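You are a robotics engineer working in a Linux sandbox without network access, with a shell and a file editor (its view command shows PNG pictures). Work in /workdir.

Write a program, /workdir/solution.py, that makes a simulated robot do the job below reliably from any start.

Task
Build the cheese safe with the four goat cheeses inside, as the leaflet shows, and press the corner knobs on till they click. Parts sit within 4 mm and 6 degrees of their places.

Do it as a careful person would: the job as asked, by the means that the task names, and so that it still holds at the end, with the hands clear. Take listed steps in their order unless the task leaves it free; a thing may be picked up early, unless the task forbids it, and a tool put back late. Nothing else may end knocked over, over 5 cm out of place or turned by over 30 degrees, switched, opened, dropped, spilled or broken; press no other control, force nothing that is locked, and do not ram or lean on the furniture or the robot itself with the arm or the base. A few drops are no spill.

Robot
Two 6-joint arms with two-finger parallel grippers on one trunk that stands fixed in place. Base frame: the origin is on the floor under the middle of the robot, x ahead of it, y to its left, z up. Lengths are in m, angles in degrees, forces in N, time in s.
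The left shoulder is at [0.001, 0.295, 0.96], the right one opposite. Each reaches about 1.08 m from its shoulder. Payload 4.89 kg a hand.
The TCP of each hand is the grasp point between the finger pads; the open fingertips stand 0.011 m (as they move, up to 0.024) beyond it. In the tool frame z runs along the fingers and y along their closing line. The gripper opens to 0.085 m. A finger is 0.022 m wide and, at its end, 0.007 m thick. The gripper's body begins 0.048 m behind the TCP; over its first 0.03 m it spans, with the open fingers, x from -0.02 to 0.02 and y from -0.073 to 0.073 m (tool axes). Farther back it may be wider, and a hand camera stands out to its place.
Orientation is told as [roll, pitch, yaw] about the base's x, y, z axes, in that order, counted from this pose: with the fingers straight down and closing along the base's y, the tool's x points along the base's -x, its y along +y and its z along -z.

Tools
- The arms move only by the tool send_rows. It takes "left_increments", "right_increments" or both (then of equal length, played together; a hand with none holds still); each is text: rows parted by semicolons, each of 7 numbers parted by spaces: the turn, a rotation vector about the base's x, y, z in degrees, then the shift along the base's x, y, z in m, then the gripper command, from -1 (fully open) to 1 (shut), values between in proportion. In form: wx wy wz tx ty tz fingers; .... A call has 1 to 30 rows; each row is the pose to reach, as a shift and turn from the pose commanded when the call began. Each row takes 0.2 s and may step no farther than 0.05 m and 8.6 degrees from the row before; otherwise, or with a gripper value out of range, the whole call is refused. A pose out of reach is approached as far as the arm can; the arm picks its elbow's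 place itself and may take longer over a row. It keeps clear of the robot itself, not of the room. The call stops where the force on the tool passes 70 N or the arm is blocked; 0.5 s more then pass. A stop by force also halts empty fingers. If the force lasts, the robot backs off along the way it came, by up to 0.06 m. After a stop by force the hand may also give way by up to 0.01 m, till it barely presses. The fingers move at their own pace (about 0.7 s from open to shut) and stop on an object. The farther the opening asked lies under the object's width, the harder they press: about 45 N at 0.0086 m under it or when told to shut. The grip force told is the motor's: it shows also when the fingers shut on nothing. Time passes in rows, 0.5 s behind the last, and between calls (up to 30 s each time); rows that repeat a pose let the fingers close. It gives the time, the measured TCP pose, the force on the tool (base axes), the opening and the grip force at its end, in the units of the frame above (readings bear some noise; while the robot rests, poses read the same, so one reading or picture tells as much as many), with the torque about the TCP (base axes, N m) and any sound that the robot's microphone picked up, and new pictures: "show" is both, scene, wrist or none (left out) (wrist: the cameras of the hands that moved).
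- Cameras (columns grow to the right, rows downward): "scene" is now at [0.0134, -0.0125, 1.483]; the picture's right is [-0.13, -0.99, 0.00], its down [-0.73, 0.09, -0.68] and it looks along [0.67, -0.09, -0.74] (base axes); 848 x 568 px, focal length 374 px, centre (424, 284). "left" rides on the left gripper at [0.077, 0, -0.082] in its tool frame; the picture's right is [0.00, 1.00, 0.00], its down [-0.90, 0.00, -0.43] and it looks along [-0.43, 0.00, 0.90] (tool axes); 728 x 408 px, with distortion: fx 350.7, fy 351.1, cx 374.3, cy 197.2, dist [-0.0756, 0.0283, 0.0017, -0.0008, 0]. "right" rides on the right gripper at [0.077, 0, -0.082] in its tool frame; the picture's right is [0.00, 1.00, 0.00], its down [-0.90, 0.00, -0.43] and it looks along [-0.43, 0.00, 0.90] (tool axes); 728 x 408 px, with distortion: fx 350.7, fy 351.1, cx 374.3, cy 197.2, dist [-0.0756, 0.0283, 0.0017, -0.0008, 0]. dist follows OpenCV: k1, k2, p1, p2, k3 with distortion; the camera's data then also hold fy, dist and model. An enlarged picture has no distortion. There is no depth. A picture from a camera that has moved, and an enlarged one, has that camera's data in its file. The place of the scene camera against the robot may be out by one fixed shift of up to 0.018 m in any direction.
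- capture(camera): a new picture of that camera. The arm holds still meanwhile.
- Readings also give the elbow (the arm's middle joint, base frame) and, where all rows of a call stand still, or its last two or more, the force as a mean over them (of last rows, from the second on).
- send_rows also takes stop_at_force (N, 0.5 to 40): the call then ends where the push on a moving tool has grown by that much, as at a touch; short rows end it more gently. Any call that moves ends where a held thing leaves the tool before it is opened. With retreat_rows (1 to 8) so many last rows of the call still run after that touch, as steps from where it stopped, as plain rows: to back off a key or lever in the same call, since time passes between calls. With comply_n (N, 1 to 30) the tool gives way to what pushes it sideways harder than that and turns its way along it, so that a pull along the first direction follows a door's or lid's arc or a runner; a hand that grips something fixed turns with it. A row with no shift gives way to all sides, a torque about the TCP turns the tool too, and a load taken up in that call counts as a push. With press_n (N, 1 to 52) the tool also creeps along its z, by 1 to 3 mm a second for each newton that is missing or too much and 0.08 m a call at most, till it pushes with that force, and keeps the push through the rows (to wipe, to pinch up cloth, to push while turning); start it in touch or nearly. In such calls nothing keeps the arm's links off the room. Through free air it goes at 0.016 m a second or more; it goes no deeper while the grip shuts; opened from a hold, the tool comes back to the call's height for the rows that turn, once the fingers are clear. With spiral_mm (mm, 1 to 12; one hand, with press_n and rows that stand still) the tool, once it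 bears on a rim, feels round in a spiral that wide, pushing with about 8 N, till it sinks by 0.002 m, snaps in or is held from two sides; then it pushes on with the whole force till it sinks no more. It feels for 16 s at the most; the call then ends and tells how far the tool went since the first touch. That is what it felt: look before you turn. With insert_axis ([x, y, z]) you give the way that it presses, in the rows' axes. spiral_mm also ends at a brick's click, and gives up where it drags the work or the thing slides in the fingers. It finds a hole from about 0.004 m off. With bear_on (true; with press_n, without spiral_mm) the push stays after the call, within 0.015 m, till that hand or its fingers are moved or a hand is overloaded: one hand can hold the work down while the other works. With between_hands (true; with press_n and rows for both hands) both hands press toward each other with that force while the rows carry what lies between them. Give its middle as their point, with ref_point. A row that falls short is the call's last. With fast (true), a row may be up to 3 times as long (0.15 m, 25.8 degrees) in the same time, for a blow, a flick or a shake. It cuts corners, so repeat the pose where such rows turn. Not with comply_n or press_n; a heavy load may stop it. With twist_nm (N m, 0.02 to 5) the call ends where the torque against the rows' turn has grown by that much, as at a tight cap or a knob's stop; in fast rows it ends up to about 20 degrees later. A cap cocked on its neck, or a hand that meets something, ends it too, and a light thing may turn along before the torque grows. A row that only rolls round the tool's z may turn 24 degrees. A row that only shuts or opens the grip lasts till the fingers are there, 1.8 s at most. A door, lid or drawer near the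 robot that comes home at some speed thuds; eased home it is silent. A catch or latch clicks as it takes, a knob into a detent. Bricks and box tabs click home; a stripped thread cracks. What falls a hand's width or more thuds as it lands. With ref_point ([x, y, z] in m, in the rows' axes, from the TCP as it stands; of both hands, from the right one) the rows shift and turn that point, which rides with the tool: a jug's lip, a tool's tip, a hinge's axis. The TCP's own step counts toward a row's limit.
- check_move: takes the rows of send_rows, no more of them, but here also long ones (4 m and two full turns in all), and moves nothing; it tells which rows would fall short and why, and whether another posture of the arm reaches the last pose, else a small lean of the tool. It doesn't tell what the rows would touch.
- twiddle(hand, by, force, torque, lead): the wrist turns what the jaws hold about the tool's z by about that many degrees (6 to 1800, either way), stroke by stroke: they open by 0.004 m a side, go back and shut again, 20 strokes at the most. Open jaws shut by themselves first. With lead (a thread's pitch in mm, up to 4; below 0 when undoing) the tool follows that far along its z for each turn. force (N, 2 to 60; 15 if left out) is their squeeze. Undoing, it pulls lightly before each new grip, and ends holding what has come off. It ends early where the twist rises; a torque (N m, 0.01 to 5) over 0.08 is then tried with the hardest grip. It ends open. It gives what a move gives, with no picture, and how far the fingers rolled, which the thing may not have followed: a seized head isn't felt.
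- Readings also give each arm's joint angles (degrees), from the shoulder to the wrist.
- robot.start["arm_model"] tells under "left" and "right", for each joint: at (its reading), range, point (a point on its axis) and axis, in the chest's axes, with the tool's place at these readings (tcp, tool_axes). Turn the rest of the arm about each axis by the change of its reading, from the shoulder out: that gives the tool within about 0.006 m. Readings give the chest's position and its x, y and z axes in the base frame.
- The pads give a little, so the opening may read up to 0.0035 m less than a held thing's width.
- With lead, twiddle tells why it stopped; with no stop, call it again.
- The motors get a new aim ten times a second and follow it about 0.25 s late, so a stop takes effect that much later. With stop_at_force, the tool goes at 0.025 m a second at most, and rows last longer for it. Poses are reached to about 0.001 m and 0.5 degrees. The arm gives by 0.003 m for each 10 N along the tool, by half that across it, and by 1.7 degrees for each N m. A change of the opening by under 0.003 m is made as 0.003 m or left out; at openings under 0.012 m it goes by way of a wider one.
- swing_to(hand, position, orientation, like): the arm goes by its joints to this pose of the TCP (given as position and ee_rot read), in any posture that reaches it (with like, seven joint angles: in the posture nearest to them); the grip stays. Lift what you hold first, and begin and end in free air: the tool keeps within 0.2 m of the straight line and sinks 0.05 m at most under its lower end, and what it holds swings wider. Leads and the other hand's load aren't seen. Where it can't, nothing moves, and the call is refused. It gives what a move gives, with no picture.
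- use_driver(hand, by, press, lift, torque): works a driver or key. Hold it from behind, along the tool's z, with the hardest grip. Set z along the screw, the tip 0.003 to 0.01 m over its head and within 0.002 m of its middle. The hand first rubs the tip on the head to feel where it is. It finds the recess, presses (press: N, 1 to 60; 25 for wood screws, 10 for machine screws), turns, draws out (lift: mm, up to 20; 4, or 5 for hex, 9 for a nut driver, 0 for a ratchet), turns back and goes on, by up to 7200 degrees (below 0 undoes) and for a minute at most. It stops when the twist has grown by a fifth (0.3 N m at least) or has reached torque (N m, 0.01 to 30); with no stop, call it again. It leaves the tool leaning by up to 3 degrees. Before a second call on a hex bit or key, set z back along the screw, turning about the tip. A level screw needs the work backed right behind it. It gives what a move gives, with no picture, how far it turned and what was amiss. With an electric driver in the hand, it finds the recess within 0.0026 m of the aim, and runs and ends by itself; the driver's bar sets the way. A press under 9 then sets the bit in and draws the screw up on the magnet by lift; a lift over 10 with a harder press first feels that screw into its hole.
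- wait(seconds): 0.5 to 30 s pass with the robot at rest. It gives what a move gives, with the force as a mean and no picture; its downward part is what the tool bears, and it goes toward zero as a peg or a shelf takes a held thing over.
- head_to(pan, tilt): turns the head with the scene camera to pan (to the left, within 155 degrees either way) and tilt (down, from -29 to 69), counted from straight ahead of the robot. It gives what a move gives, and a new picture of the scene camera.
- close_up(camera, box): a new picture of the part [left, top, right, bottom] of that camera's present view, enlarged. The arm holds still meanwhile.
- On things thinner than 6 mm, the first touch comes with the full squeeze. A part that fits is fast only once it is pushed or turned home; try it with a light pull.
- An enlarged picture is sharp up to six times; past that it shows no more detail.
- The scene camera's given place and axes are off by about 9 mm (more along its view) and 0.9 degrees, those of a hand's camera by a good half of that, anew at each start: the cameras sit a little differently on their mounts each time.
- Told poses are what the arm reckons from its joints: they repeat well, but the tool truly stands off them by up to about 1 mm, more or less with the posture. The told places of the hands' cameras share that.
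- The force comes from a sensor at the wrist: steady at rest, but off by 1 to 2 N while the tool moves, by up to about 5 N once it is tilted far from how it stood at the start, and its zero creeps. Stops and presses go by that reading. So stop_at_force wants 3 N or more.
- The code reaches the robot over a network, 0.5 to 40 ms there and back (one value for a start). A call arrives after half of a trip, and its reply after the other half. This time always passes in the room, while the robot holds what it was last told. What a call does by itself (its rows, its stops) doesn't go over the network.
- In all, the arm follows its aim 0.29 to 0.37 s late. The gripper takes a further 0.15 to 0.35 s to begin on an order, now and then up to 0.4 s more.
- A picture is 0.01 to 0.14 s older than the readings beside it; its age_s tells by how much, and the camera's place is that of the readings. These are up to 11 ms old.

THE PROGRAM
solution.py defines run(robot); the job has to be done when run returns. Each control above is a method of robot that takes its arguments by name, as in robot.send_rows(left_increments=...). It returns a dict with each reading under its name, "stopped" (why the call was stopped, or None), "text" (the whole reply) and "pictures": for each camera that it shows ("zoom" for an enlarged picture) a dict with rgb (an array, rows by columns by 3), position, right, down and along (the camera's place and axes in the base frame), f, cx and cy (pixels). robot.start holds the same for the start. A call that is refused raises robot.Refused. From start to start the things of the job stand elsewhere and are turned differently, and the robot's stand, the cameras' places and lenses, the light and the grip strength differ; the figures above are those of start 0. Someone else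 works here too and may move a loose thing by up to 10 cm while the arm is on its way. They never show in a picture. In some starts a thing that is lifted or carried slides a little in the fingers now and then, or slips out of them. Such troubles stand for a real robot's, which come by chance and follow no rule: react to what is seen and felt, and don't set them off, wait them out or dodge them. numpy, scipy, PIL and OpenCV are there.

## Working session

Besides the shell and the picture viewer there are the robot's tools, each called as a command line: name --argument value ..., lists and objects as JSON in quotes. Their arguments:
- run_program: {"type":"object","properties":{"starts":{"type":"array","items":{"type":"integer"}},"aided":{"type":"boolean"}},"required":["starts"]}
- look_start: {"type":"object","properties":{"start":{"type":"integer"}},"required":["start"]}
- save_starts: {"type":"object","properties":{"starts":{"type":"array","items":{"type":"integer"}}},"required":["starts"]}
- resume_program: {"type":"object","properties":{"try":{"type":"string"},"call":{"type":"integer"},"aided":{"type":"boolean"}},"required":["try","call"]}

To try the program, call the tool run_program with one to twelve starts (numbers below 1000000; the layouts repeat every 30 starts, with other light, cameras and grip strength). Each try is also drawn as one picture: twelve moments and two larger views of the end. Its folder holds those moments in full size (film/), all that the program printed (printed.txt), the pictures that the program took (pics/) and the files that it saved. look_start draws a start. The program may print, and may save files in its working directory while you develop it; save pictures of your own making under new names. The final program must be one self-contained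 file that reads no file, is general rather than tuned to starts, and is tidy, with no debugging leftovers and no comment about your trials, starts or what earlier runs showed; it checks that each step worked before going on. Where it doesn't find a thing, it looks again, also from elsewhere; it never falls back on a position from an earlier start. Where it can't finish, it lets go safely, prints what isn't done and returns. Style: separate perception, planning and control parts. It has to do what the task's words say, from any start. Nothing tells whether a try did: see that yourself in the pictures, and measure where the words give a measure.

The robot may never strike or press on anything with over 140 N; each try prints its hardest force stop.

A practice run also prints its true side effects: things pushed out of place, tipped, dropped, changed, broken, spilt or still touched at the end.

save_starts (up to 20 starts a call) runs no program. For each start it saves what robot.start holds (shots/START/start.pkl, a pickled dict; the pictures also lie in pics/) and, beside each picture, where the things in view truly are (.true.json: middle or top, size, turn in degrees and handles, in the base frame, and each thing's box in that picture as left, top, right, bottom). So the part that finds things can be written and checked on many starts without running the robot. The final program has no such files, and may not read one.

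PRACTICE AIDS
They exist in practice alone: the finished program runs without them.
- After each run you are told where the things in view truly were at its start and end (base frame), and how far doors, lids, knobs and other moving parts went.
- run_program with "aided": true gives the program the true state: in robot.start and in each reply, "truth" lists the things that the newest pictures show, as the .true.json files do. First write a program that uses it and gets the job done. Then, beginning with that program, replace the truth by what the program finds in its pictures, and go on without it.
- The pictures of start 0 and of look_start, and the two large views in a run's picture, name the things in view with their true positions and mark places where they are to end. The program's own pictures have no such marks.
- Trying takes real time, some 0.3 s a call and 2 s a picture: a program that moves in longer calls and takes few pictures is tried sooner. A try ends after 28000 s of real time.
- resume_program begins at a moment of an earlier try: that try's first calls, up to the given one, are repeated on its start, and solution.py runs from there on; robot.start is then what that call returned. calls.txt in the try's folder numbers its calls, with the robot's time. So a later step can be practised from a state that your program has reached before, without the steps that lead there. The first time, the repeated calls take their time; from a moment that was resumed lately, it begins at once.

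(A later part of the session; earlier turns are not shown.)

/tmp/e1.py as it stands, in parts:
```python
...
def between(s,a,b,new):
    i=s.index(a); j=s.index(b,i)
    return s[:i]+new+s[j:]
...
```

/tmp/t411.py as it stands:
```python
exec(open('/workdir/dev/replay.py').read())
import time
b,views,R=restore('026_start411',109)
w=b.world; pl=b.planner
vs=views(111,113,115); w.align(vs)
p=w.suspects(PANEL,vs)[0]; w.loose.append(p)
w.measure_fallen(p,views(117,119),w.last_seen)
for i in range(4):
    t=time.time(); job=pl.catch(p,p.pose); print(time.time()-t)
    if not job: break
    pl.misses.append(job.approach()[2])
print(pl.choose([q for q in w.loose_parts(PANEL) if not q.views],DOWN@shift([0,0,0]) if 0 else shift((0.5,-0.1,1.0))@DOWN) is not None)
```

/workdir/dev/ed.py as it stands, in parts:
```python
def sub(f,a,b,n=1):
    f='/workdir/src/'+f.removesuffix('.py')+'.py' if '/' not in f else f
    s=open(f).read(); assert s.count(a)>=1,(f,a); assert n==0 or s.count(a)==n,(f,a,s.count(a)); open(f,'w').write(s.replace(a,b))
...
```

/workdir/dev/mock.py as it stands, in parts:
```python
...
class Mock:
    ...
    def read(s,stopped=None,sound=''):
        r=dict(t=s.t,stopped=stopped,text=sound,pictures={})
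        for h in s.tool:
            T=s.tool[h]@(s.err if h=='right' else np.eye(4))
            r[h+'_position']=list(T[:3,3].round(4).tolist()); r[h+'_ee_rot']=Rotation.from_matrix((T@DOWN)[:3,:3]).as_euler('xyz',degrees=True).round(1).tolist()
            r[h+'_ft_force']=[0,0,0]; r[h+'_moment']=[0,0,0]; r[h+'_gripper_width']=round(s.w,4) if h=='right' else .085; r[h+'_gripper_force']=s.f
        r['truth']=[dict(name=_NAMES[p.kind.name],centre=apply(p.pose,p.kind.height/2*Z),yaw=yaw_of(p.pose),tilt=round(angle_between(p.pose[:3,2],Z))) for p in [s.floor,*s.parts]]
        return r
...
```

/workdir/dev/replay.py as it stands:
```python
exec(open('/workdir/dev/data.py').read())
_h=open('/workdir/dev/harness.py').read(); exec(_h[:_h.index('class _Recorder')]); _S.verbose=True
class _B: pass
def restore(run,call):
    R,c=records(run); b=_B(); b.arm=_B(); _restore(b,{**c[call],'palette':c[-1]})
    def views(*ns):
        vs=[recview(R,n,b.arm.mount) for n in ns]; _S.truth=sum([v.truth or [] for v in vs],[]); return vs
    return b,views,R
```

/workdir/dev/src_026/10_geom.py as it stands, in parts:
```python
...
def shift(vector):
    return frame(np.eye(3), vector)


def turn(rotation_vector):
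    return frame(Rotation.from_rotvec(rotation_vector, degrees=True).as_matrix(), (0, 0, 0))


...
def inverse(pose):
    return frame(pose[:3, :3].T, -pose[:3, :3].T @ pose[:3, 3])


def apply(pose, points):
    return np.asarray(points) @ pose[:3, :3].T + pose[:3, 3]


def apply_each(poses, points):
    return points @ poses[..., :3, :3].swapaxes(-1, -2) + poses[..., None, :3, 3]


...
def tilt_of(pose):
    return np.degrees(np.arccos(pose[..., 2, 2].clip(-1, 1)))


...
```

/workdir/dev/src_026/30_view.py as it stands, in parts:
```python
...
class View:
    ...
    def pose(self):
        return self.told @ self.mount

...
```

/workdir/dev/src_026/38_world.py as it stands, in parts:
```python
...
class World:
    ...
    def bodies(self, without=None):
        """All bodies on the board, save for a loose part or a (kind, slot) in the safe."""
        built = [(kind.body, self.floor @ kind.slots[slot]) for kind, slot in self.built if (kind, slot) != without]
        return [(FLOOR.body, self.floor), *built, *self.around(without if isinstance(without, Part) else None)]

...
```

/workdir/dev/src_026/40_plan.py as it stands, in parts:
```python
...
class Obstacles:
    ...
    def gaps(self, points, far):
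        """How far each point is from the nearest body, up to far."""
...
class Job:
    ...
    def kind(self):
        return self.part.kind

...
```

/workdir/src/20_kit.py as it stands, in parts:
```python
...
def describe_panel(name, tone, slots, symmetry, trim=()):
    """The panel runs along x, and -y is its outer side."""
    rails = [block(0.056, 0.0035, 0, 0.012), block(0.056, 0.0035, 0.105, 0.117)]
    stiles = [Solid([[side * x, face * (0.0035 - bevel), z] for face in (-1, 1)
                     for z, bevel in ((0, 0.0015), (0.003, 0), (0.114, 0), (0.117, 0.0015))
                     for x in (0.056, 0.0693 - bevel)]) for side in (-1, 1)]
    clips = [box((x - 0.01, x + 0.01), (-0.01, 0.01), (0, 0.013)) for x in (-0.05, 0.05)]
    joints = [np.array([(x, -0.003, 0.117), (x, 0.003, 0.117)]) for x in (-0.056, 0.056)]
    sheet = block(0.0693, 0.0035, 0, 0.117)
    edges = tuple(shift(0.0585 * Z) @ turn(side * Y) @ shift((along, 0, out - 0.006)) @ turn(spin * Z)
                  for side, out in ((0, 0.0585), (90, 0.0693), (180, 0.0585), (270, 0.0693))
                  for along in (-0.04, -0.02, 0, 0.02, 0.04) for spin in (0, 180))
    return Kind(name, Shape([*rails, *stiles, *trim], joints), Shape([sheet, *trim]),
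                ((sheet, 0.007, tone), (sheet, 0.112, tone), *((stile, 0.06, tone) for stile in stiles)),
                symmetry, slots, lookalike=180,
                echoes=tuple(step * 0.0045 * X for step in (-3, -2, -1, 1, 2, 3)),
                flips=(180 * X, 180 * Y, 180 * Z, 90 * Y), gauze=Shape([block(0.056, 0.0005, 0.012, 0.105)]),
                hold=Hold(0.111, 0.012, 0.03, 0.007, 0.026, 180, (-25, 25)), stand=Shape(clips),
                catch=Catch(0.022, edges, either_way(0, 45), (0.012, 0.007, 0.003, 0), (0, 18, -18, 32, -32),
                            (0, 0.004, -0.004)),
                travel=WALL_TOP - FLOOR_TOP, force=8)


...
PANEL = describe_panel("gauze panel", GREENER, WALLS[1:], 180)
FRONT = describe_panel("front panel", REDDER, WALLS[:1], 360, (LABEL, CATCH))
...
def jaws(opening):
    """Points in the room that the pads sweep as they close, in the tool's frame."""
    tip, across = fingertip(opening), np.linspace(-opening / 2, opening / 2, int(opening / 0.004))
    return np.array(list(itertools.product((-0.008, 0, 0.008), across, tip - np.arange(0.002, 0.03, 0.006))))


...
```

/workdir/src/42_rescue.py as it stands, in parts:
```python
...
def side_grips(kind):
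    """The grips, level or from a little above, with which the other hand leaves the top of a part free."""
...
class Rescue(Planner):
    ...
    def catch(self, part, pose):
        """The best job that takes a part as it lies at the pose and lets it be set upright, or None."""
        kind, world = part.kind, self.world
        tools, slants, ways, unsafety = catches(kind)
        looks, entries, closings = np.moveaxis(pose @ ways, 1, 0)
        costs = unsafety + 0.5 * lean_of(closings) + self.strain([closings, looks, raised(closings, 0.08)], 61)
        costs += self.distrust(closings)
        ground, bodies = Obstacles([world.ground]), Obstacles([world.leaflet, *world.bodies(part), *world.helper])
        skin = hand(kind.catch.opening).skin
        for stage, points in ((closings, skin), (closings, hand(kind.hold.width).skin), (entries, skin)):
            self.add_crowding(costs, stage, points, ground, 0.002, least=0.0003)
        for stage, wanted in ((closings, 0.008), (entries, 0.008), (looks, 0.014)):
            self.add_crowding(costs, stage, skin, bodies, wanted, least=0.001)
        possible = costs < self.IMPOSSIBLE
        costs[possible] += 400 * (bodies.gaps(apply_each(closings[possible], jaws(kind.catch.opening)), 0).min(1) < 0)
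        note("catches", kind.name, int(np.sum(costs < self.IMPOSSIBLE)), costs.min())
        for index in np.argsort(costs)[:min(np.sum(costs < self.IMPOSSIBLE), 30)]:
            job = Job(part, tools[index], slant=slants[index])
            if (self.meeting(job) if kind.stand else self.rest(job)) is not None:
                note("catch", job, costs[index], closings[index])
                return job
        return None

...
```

```bash
cd /workdir; export OMP_NUM_THREADS=1 OPENBLAS_NUM_THREADS=1; grep -n "knock" runs/026_start411/log.txt | head -4; cat > /tmp/t411b.py <<'E'
exec(open('/workdir/dev/replay.py').read())
b,views,R=restore('026_start411',109)
w=b.world
for p in w.loose: print(p.kind.name,apply(inverse(w.floor),p.pose[:3,3]).round(3),tilt_of(p.pose))
print([(n,R[n][0]) for n in range(106,122)])
E
python /tmp/t411b.py; sed -n 8,28p dev/harness.py | cut -c1-250
```

```text
321:  knock front panel 0.8389 3309.4742 0.1614
322:  knock gauze panel 0.8614 3437.3169 0.105
323:  knock gauze panel 0.7671 3414.0 4.4026
350:  knock front panel 0.8483 3282.631 0.1421
roof [ 0.34  0.05 -0.  ] 0.0
front panel [-0.25  -0.062  0.   ] 0.0
gauze panel [-0.418 -0.061  0.001] 0.0
gauze panel [-0.306 -0.062  0.001] 0.0
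knob [-0.14  -0.048  0.   ] 0.0
knob [-0.14  -0.108  0.   ] 0.0
knob [-0.195 -0.047  0.   ] 0.0
knob [-0.195 -0.108  0.   ] 0.0
[(106, 'send_rows'), (107, 'capture'), (108, 'send_rows'), (109, 'capture'), (110, 'send_rows'), (111, 'capture'), (112, 'send_rows'), (113, 'capture'), (114, 'send_rows'), (115, 'capture'), (116, 'send_rows'), (117, 'capture'), (118, 'send_rows'), (119, 'capture'), (120, 'send_rows'), (121, 'capture')]
class _S: n=0; log=None; truth=[]; verbose=False; notes=[]; t=0; quiet=False; cpu=0
def _log(*a,show=False):
    s=' '.join(str(x) for x in a)
    if _S.log: _S.log.write(s+'\n'); _S.log.flush()
    if (show or _S.verbose) and not _S.quiet: print(s)
def _d(a,b):
    r,v=difference(a,b); R=a[:3,:3].T
    return '(%.1f %.1f %.1f mm; %.1f %.1f %.1f)'%(*(1000*R@v),*(R@r))
def _true(name,pose,kind=None):
    k=_KINDS[name]; c=apply(pose,k.height/2*Z)
    T=[t for t in _S.truth if t['name']==_NAMES[name]]
    if not T: return ''
    t=min(T,key=lambda t:np.linalg.norm(c-t['centre']))
    e=1000*pose[:3,:3].T@(c-t['centre'])
    return 'err(%.1f %.1f %.1f; yaw %.1f tilt %s)'%(*e,(yaw_of(pose)-t['yaw']+180)%360-180,t['tilt'])
def _state(b):
    w=b.world
    return dict(mount=b.arm.mount,opening=b.arm.opening,strength=b.arm.strength,board=(w.board.pose,w.board.xs,w.board.ys),floor=w.floor,built=[(k.name,s) for k,s in w.built],
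                loose=[(p.kind.name,p.pose) for p in w.loose if not p.views],stands=[(p.kind.name,p.pose) for p in w.stands],kin=b.planner.kinematics.__dict__,kin2=b.planner.helper.kinematics.__dict__,
                last=w.last_seen,dropped=b.dropped,proud=w.proud)
def _pack(p): return {getattr(k,'name',k):np.uint8(np.round(np.log(c/1e-7+1)*16)) for k,c in p.chances.items()}
```

```bash
cd /workdir; export OMP_NUM_THREADS=1 OPENBLAS_NUM_THREADS=1; sed -i 's/^vs=views(111,113,115); w.align(vs)/vs=views(111,113,115); w.align(vs); w.notice_knocks(PANEL,vs)/' /tmp/t411.py; python /tmp/t411.py 2>&1 | cut -c1-200 | tail -30
```

```text
  knock front panel 0.8389 3309.4742 0.1614
  knock gauze panel 0.8614 3437.3169 0.105
  knock gauze panel 0.7671 3414.0 4.4026
  guesses gauze panel [0.5015 0.1292 0.1046]
 suspect gauze panel q 0.90/2528 uvh [-0.3268 -0.0341  0.0563] tilt 21 yaw 89
 suspect gauze panel q 0.47/915 uvh [-0.2964 -0.0336 -0.0057] tilt 177 yaw 90
 suspect gauze panel q 0.51/1308 uvh [-0.3038 -0.0612  0.0568] tilt 1 yaw -91
 fallen gauze panel rough 0.83 q 0.82 [1359. 1108.] moved (-0.4 0.1 0.4 mm; -0.1 -0.0 -0.1) uvh [-0.3269 -0.0345  0.0567] tilt 21 yaw 89
  catches gauze panel 34 137.0541
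  meeting 8.1999 0.02 0.0 75.0 [ 0.0758 -0.      0.0585]
 catch gauze panel cost 137 lean 25 slant (0.0 4.0 0.0 mm; 0.0 0.0 0.0) grip [ 0.0456 -0.      0.1317] tilt 15
3.086740732192993
  catches gauze panel 34 143.4021
  meeting 6.7061 0.02 0.0 75.0 [-0.0753  0.      0.1017]
 catch gauze panel cost 143 lean 3 slant (0.0 3.8 -0.0 mm; 18.0 0.0 0.0) grip [0.04   0.     0.1325] tilt 0
0.6548435688018799
  catches gauze panel 34 149.1031
  meeting 6.7061 0.02 0.0 75.0 [-0.0753  0.      0.0817]
 catch gauze panel cost 149 lean 21 slant (0.0 -4.0 0.0 mm; 0.0 0.0 0.0) grip [0.02   0.     0.1355] tilt 0
0.7915213108062744
  catches gauze panel 34 149.1031
  meeting 6.7061 0.02 0.0 75.0 [0.0753 0.     0.0417]
 catch gauze panel cost 149 lean 21 slant (0.0 4.0 0.0 mm; 0.0 0.0 0.0) grip [ 0.02   -0.      0.1355] tilt 0
0.6841259002685547
  job gauze panel 2 180 0 0 255.5495
  option 68.0753 12
  job gauze panel 2 180 180 0 260.1051
  option 68.0753 12
True
```

```bash
cd /workdir; export OMP_NUM_THREADS=1 OPENBLAS_NUM_THREADS=1; python - <<'E'
exec(open('/workdir/dev/ed.py').read())
sub('42_rescue.py','''        costs[possible] += 400 * (bodies.gaps(apply_each(closings[possible], jaws(kind.catch.opening)), 0).min(1) < 0)
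''','''        between = bodies.gaps(apply_each(closings[possible], jaws(kind.catch.opening)), 0.001)
        costs[possible] += 400 * (between.min(axis=-1) < 0)
''')
E
python /tmp/t411.py 2>&1 | cut -c1-200 | tail -22 | grep "catch\|^[0-9T]"; echo; sed -i 's/for along in (-0.04, -0.02, 0, 0.02, 0.04) for spin/for along in (-0.058, -0.04, -0.02, 0, 0.02, 0.04, 0.058) for spin/' src/20_kit.py; python /tmp/t411.py 2>&1 | cut -c1-200 | tail -22 | grep "catch\|^[0-9T]"
```

```text
  catches gauze panel 34 537.0541
 catch gauze panel cost 537 lean 25 slant (0.0 4.0 0.0 mm; 0.0 0.0 0.0) grip [ 0.0456 -0.      0.1317] tilt 15
3.0494778156280518
  catches gauze panel 34 543.4021
 catch gauze panel cost 543 lean 3 slant (0.0 3.8 -0.0 mm; 18.0 0.0 0.0) grip [0.04   0.     0.1325] tilt 0
0.6979827880859375
  catches gauze panel 34 549.1031
 catch gauze panel cost 549 lean 21 slant (0.0 -4.0 0.0 mm; 0.0 0.0 0.0) grip [0.02   0.     0.1355] tilt 0
0.6810050010681152
  catches gauze panel 34 549.1031
 catch gauze panel cost 549 lean 21 slant (0.0 4.0 0.0 mm; 0.0 0.0 0.0) grip [ 0.02   -0.      0.1355] tilt 0
0.8457026481628418
True

  catches gauze panel 294 49.8068
 catch gauze panel cost 50 lean 21 slant (0.0 0.0 0.0 mm; 0.0 0.0 0.0) grip [ 0.058  -0.      0.1235] tilt 0
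4.000861406326294
  catches gauze panel 294 49.8432
 catch gauze panel cost 50 lean 21 slant (0.0 0.0 0.0 mm; 0.0 0.0 0.0) grip [0.058  0.     0.1235] tilt 0
1.0354950428009033
  catches gauze panel 294 58.5388
 catch gauze panel cost 59 lean 3 slant (0.0 7.6 1.2 mm; 18.0 0.0 0.0) grip [0.058  0.     0.1235] tilt 0
1.1575407981872559
  catches gauze panel 294 58.5784
 catch gauze panel cost 59 lean 3 slant (0.0 -7.6 1.2 mm; -18.0 0.0 0.0) grip [ 0.058  -0.      0.1235] tilt 0
0.94065260887146
True
```

```bash
cd /workdir; export OMP_NUM_THREADS=1 OPENBLAS_NUM_THREADS=1; python - <<'E'
exec(open('/workdir/dev/ed.py').read())
sub('20_kit.py','''    edges = tuple(shift(0.0585 * Z) @ turn(side * Y) @ shift((along, 0, out - 0.006)) @ turn(spin * Z)
                  for side, out in ((0, 0.0585), (90, 0.0693), (180, 0.0585), (270, 0.0693))
                  for along in (-0.058, -0.04, -0.02, 0, 0.02, 0.04, 0.058) for spin in (0, 180))
''','''    borders = ((0, 0.0585, (0, 0.02, -0.02, 0.04, -0.04, 0.058, -0.058)), (90, 0.0693, (0, 0.02, -0.02, 0.04, -0.04)))
    edges = tuple(shift(0.0585 * Z) @ turn((side + flip) * Y) @ shift((along, 0, out - 0.006)) @ turn(spin * Z)
                  for side, out, alongs in borders for along in alongs for flip in (0, 180) for spin in (0, 180))
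''')
E
python /tmp/t411.py 2>&1 | cut -c1-200 | tail -22 | grep "catch\|^[0-9T]"; cat > /tmp/sg.py <<'E'
exec(open('/workdir/dev/lib.py').read())
for k in (PANEL,FRONT): print(side_grips(k)[:,:3,3].round(3).tolist())
E
python /tmp/sg.py; for r in 406 409 417; do echo == $r; grep -A400 MISHAP runs/026_start$r/log.txt | grep "MISHAP\|suspect\|fallen\|catch \|MISSED\|heard\|stopped in row.*held" | cut -c1-170 | head -24; done
```

```text
  catches gauze panel 294 49.8068
 catch gauze panel cost 50 lean 21 slant (0.0 0.0 0.0 mm; 0.0 0.0 0.0) grip [ 0.058  -0.      0.1235] tilt 0
3.7604949474334717
  catches gauze panel 294 49.8432
 catch gauze panel cost 50 lean 21 slant (0.0 0.0 0.0 mm; 0.0 0.0 0.0) grip [0.058  0.     0.1235] tilt 0
0.9244585037231445
  catches gauze panel 294 58.5388
 catch gauze panel cost 59 lean 3 slant (0.0 7.6 1.2 mm; 18.0 0.0 0.0) grip [0.058  0.     0.1235] tilt 0
1.1202726364135742
  catches gauze panel 294 58.5784
 catch gauze panel cost 59 lean 3 slant (0.0 -7.6 1.2 mm; -18.0 0.0 0.0) grip [ 0.058  -0.      0.1235] tilt 0
0.896770715713501
True
[[0.074, 0.0, 0.065], [0.075, 0.0, 0.062], [0.076, -0.0, 0.059], [-0.074, 0.0, 0.065], [-0.075, 0.0, 0.062], [-0.076, 0.0, 0.058], [0.074, 0.0, 0.045], [0.075, 0.0, 0.042], [0.076, -0.0, 0.039], [-0.074, 0.0, 0.085], [-0.075, 0.0, 0.082], [-0.076, 0.0, 0.078], [0.074, 0.0, 0.085], [0.075, 0.0, 0.082], [0.076, -0.0, 0.079], [-0.074, 0.0, 0.045], [-0.075, 0.0, 0.042], [-0.076, 0.0, 0.038], [0.074, 0.0, 0.025], [0.075, 0.0, 0.022], [0.076, -0.0, 0.019], [-0.074, 0.0, 0.105], [-0.075, 0.0, 0.102], [-0.076, 0.0, 0.098], [0.074, 0.0, 0.105], [0.075, 0.0, 0.102], [0.076, -0.0, 0.099], [-0.074, 0.0, 0.025], [-0.075, 0.0, 0.022], [-0.076, 0.0, 0.018]]
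[[0.074, 0.0, 0.065], [0.075, 0.0, 0.062], [0.076, -0.0, 0.059], [-0.074, 0.0, 0.065], [-0.075, 0.0, 0.062], [-0.076, 0.0, 0.058], [0.074, 0.0, 0.045], [0.075, 0.0, 0.042], [0.076, -0.0, 0.039], [-0.074, 0.0, 0.085], [-0.075, 0.0, 0.082], [-0.076, 0.0, 0.078], [0.074, 0.0, 0.085], [0.075, 0.0, 0.082], [0.076, -0.0, 0.079], [-0.074, 0.0, 0.045], [-0.075, 0.0, 0.042], [-0.076, 0.0, 0.038], [0.074, 0.0, 0.025], [0.075, 0.0, 0.022], [0.076, -0.0, 0.019], [-0.074, 0.0, 0.105], [-0.075, 0.0, 0.102], [-0.076, 0.0, 0.098], [0.074, 0.0, 0.105], [0.075, 0.0, 0.102], [0.076, -0.0, 0.099], [-0.074, 0.0, 0.025], [-0.075, 0.0, 0.022], [-0.076, 0.0, 0.018]]
== 406
 MISHAP the cheese has slipped out of the fingers
 suspect cheese q 0.95/450 uvh [ 0.2986 -0.0874  0.0106] tilt 1 yaw 126
 suspect cheese q 0.44/315 uvh [0.1297 0.2296 0.001 ] tilt 129 yaw -164
 suspect cheese q 0.30/444 uvh [0.1206 0.2236 0.0253] tilt 96 yaw -84
 fallen cheese rough 0.96 q 0.96 [249. 240.] moved (-0.3 0.4 1.1 mm; -0.1 -0.4 0.0) uvh [ 0.2984 -0.0879  0.0117] tilt 1 yaw 126
 fallen cheese rough 0.96 q 0.96 [315.] moved (-0.0 0.2 -0.1 mm; 1.0 0.1 0.0) uvh [ 0.2984 -0.0879  0.0116] tilt 1 yaw 45
   #80 161.9 send_rows n20  [0.9766, -0.3179, 0.9589] [0.0, -25.0, 0.1] F [-1.1, 0.4, 1.7] M [0.0, -0.04, -0.01] w 0.0479 0.2 stopped in row 14 (right hand): the held thi
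 MISHAP the cheese has slipped out of the fingers
 suspect cheese q 0.93/261 uvh [0.2749 0.0208 0.0213] tilt 2 yaw -153
 suspect cheese q 0.29/513 uvh [0.0718 0.2337 0.1161] tilt 59 yaw 150
 suspect cheese q 0.28/318 uvh [0.1587 0.2351 0.0041] tilt 7 yaw 164
 fallen cheese rough 0.88 q 0.89 [153. 135.] moved (0.1 0.7 0.5 mm; 1.8 0.6 -0.0) uvh [0.2748 0.0204 0.0218] tilt 1 yaw -153
 catch cheese cost 83 lean 60 slant (0.0 0.0 0.0 mm; 0.0 0.0 0.0) grip [-0.0079 -0.0136  0.0201] tilt 60
 fallen cheese rough 0.87 q 0.92 [270.] moved (-0.4 -1.2 0.1 mm; 1.6 -1.1 -0.0) uvh [0.2755 0.0189 0.0218] tilt 2 yaw 45
   #215 476.2 send_rows n2 {'stop_at_force': 12} [0.8261, -0.1845, 0.9277] [0.2, -5.1, -59.6] F [-0.6, -0.6, -0.1] M [0.02, -0.1, -0.01] w 0.0194 44.5 stopped in row 2 (r
   #224 495.1 send_rows n2 {'stop_at_force': 12} [0.9304, -0.2888, 0.9295] [0.2, -10.3, -44.5] F [-0.3, -0.6, -0.7] M [0.01, -0.15, 0.01] w 0.0194 45.3 stopped in row 2 (
   #233 511.7 send_rows n2 {'stop_at_force': 12} [0.7213, -0.2925, 0.9281] [0.0, 0.0, -44.8] F [-0.2, -0.4, -0.9] M [0.02, -0.08, 0.0] w 0.0202 44.8 stopped in row 2 (rig
   #242 528.2 send_rows n2 {'stop_at_force': 12} [0.8281, -0.3984, 0.9279] [-0.2, 0.0, -44.5] F [-0.1, -0.6, -0.5] M [0.07, -0.01, 0.01] w 0.0202 44.9 stopped in row 2 (r
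== 409
 MISHAP the cheese has slipped out of the fingers
 suspect cheese q 0.45/285 uvh [0.1839 0.2349 0.008 ] tilt 130 yaw -166
 suspect cheese q 0.39/396 uvh [0.1712 0.2232 0.0217] tilt 53 yaw -28
 suspect cheese q 0.31/534 uvh [0.01   0.239  0.1339] tilt 121 yaw -32
 suspect cheese q 0.36/750 uvh [-0.0124  0.2374  0.0135] tilt 50 yaw 27
 suspect cheese q 0.42/480 uvh [0.1917 0.2383 0.0036] tilt 130 yaw -128
 suspect cheese q 0.93/849 uvh [ 0.1973 -0.1043  0.0111] tilt 1 yaw 37
 fallen cheese rough 0.91 q 0.91 [243. 249.] moved (-0.7 -0.3 0.9 mm; -0.7 0.7 -0.0) uvh [ 0.197  -0.1048  0.0121] tilt 1 yaw 37
 fallen cheese rough 0.92 q 0.95 [321.] moved (0.2 0.8 -0.5 mm; 2.3 -0.2 -0.0) uvh [ 0.1969 -0.1044  0.0115] tilt 2 yaw 45
   #182 413.3 send_rows n2 {'stop_at_force': 12} [0.7083, -0.2692, 0.9284] [0.0, -5.1, -45.1] F [-0.6, -0.2, -0.3] M [-0.04, 0.02, -0.01] w 0.02 38.6 stopped in row 2 (ri
   #196 440.3 send_rows n2 {'stop_at_force': 38} [0.9207, -0.2685, 0.9467] [0.7, -4.3, -59.8] F [-0.8, -0.2, 2.9] M [0.06, 0.03, -0.01] w 0.0 28.4 stopped in row 2 (right
 MISHAP the knob has slipped out of the fingers
 suspect knob q 0.95/132 uvh [-0.1327 -0.0952  0.0108] tilt 2 yaw 144
 suspect knob q 0.31/48 uvh [ 0.5908  0.1141 -0.0002] tilt 140 yaw 55
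 suspect knob q 0.44/27 uvh [0.5658 0.1071 0.0281] tilt 75 yaw 118
 fallen knob rough 0.96 q 0.96 [117. 117.] moved (0.3 -0.6 1.3 mm; -2.8 -0.6 0.0) uvh [-0.1329 -0.0951  0.0121] tilt 5 yaw 144
 fallen knob rough 0.96 q 0.98 [138.] moved (1.0 -0.1 0.0 mm; 0.6 -5.7 -0.0) uvh [-0.1328 -0.0953  0.012 ] tilt 6 yaw 45
   #221 492.6 send_rows n18  [0.7676, -0.3203, 0.9685] [0.0, -9.9, -14.9] F [0.1, 0.4, -0.4] M [-0.06, 0.01, -0.03] w 0.0 30.8 stopped in row 16 (right hand): the held th
 MISHAP the knob has slipped out of the fingers
 suspect knob q 0.44/48 uvh [0.5891 0.1127 0.001 ] tilt 64 yaw -62
 suspect knob q 0.38/39 uvh [0.5687 0.1043 0.0005] tilt 60 yaw -151
 suspect knob q 0.42/36 uvh [0.5505 0.1016 0.011 ] tilt 45 yaw 130
 suspect knob q 0.58/78 uvh [0.5861 0.0922 0.0098] tilt 92 yaw 100
 suspect knob q 0.32/66 uvh [0.5653 0.0859 0.04  ] tilt 79 yaw -28
== 417
 MISHAP the cheese has slipped out of the fingers
 suspect cheese q 0.95/465 uvh [ 0.3054 -0.0953  0.011 ] tilt 2 yaw 82
 suspect cheese q 0.27/339 uvh [0.2793 0.2377 0.0187] tilt 2 yaw -62
 suspect cheese q 0.29/429 uvh [0.0712 0.2298 0.0186] tilt 3 yaw -85
 fallen cheese rough 0.97 q 0.97 [249. 249.] moved (-0.2 0.8 0.3 mm; 1.0 0.5 -0.0) uvh [ 0.3048 -0.0953  0.0113] tilt 2 yaw 82
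 fallen cheese rough 0.96 q 0.97 [321.] moved (-0.4 0.3 -0.2 mm; 0.5 1.1 0.0) uvh [ 0.3045 -0.0953  0.011 ] tilt 1 yaw 44
   #178 397.5 send_rows n2 {'stop_at_force': 12} [0.9114, -0.2561, 0.9281] [0.1, -5.4, -43.6] F [-0.2, 0.5, -2.2] M [-0.11, -0.03, 0.04] w 0.0195 38.0 stopped in row 2 (r
   #187 417.5 send_rows n2 {'stop_at_force': 12} [0.8033, -0.1527, 0.9287] [0.0, -5.2, -43.6] F [-0.2, 0.1, -1.6] M [-0.03, -0.08, 0.05] w 0.0199 38.1 stopped in row 2 (r
   #194 431.5 send_rows n18  [0.6524, -0.1372, 0.8708] [0.1, 0.0, -43.5] F [-0.3, 0.4, -0.6] M [-0.1, -0.07, 0.02] w 0.0 30.9 stopped in row 7 (right hand): the held thin
 MISHAP the knob has slipped out of the fingers
 suspect knob q 1.00/189 uvh [-0.1994 -0.0252  0.0107] tilt 3 yaw 159
 fallen knob rough 0.97 q 0.97 [117. 117.] moved (0.1 0.1 1.7 mm; -0.2 1.4 0.1) uvh [-0.1999 -0.0253  0.0124] tilt 3 yaw 159
 fallen knob rough 0.97 q 0.96 [135.] moved (0.6 0.2 0.1 mm; 0.5 -2.7 -0.0) uvh [-0.1998 -0.0252  0.0125] tilt 3 yaw 43
   #216 470.4 send_rows n2 {'stop_at_force': 12} [0.7975, -0.3618, 0.9326] [0.5, -0.2, -13.9] F [-0.8, 0.1, -0.8] M [0.05, -0.17, 0.03] w 0.0195 37.6 stopped in row 2 (ri
   #225 485.9 send_rows n2 {'stop_at_force': 12} [0.7013, -0.2622, 0.9276] [0.0, -0.4, -13.4] F [-0.6, 0.2, -1.9] M [-0.1, -0.14, 0.03] w 0.0195 38.2 stopped in row 2 (ri
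```

```bash
cd /workdir; ls; ls dev; wc -l src/*.py; diff -r src dev/src_026 | head -100
```

```text
dev
pics
runs
shots
solution.py
src
start0
view
a1.py
a2.py
a3.py
a4.py
a5.py
a6.py
a7.py
aligned.pkl
b1.py
b2.py
b3.py
b4.py
b5.py
b6.py
base.py
build.py
c1.py
c10.py
c11.py
c12.py
c13.py
c2.py
c3.py
c4.py
c5.py
c6.py
c7.py
c8.py
c9.py
chain.py
cover.py
data.py
draw.py
drops.py
e1.py
e2.py
e3.py
e4.py
e5.py
ed.py
events.py
f1.py
f2.py
f3.py
facing.py
fall.py
harness.py
heldset.py
kin.py
lg.sh
lib.py
lib0.py
lint.py
mk.sh
mock.py
mont.py
mount0.pkl
mounts.pkl
p1.py
p2.py
patch_survey.py
replay.py
rig.py
s1.py
show.sh
src_012
src_013
src_018
src_020
src_022
src_024
src_025
src_026
summ.py
summ.txt
t1.py
t10.py
t11.py
t12.py
t13.py
t14.py
t15.py
t2.py
t3.py
t4.py
t5.py
t6.py
t7.py
t8.py
t9.py
tools.py
tough.py
x_hand.py
x_pinch.py
x_scoop.py
    23 src/00_head.py
   235 src/10_geom.py
   247 src/20_kit.py
   351 src/30_view.py
   181 src/35_find.py
   152 src/36_stray.py
   298 src/38_world.py
   424 src/40_plan.py
   249 src/42_rescue.py
   126 src/50_arm.py
   539 src/60_build.py
  2825 total
diff -r src/20_kit.py dev/src_026/20_kit.py
142,144c142,144
<     borders = ((0, 0.0585, (0, 0.02, -0.02, 0.04, -0.04, 0.058, -0.058)), (90, 0.0693, (0, 0.02, -0.02, 0.04, -0.04)))
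<     edges = tuple(shift(0.0585 * Z) @ turn((side + flip) * Y) @ shift((along, 0, out - 0.006)) @ turn(spin * Z)
<                   for side, out, alongs in borders for along in alongs for flip in (0, 180) for spin in (0, 180))
---
>     edges = tuple(shift(0.0585 * Z) @ turn(side * Y) @ shift((along, 0, out - 0.006)) @ turn(spin * Z)
>                   for side, out in ((0, 0.0585), (90, 0.0693), (180, 0.0585), (270, 0.0693))
>                   for along in (-0.04, -0.02, 0, 0.02, 0.04) for spin in (0, 180))
233,238d232
< 
< 
< def jaws(opening):
<     """Points in the room that the pads sweep as they close, in the tool's frame."""
<     tip, across = fingertip(opening), np.linspace(-opening / 2, opening / 2, int(opening / 0.004))
<     return np.array(list(itertools.product((-0.008, 0, 0.008), across, tip - np.arange(0.002, 0.03, 0.006))))
diff -r src/42_rescue.py dev/src_026/42_rescue.py
100,102d99
<         possible = costs < self.IMPOSSIBLE
<         between = bodies.gaps(apply_each(closings[possible], jaws(kind.catch.opening)), 0.001)
<         costs[possible] += 400 * (between.min(axis=-1) < 0)
```

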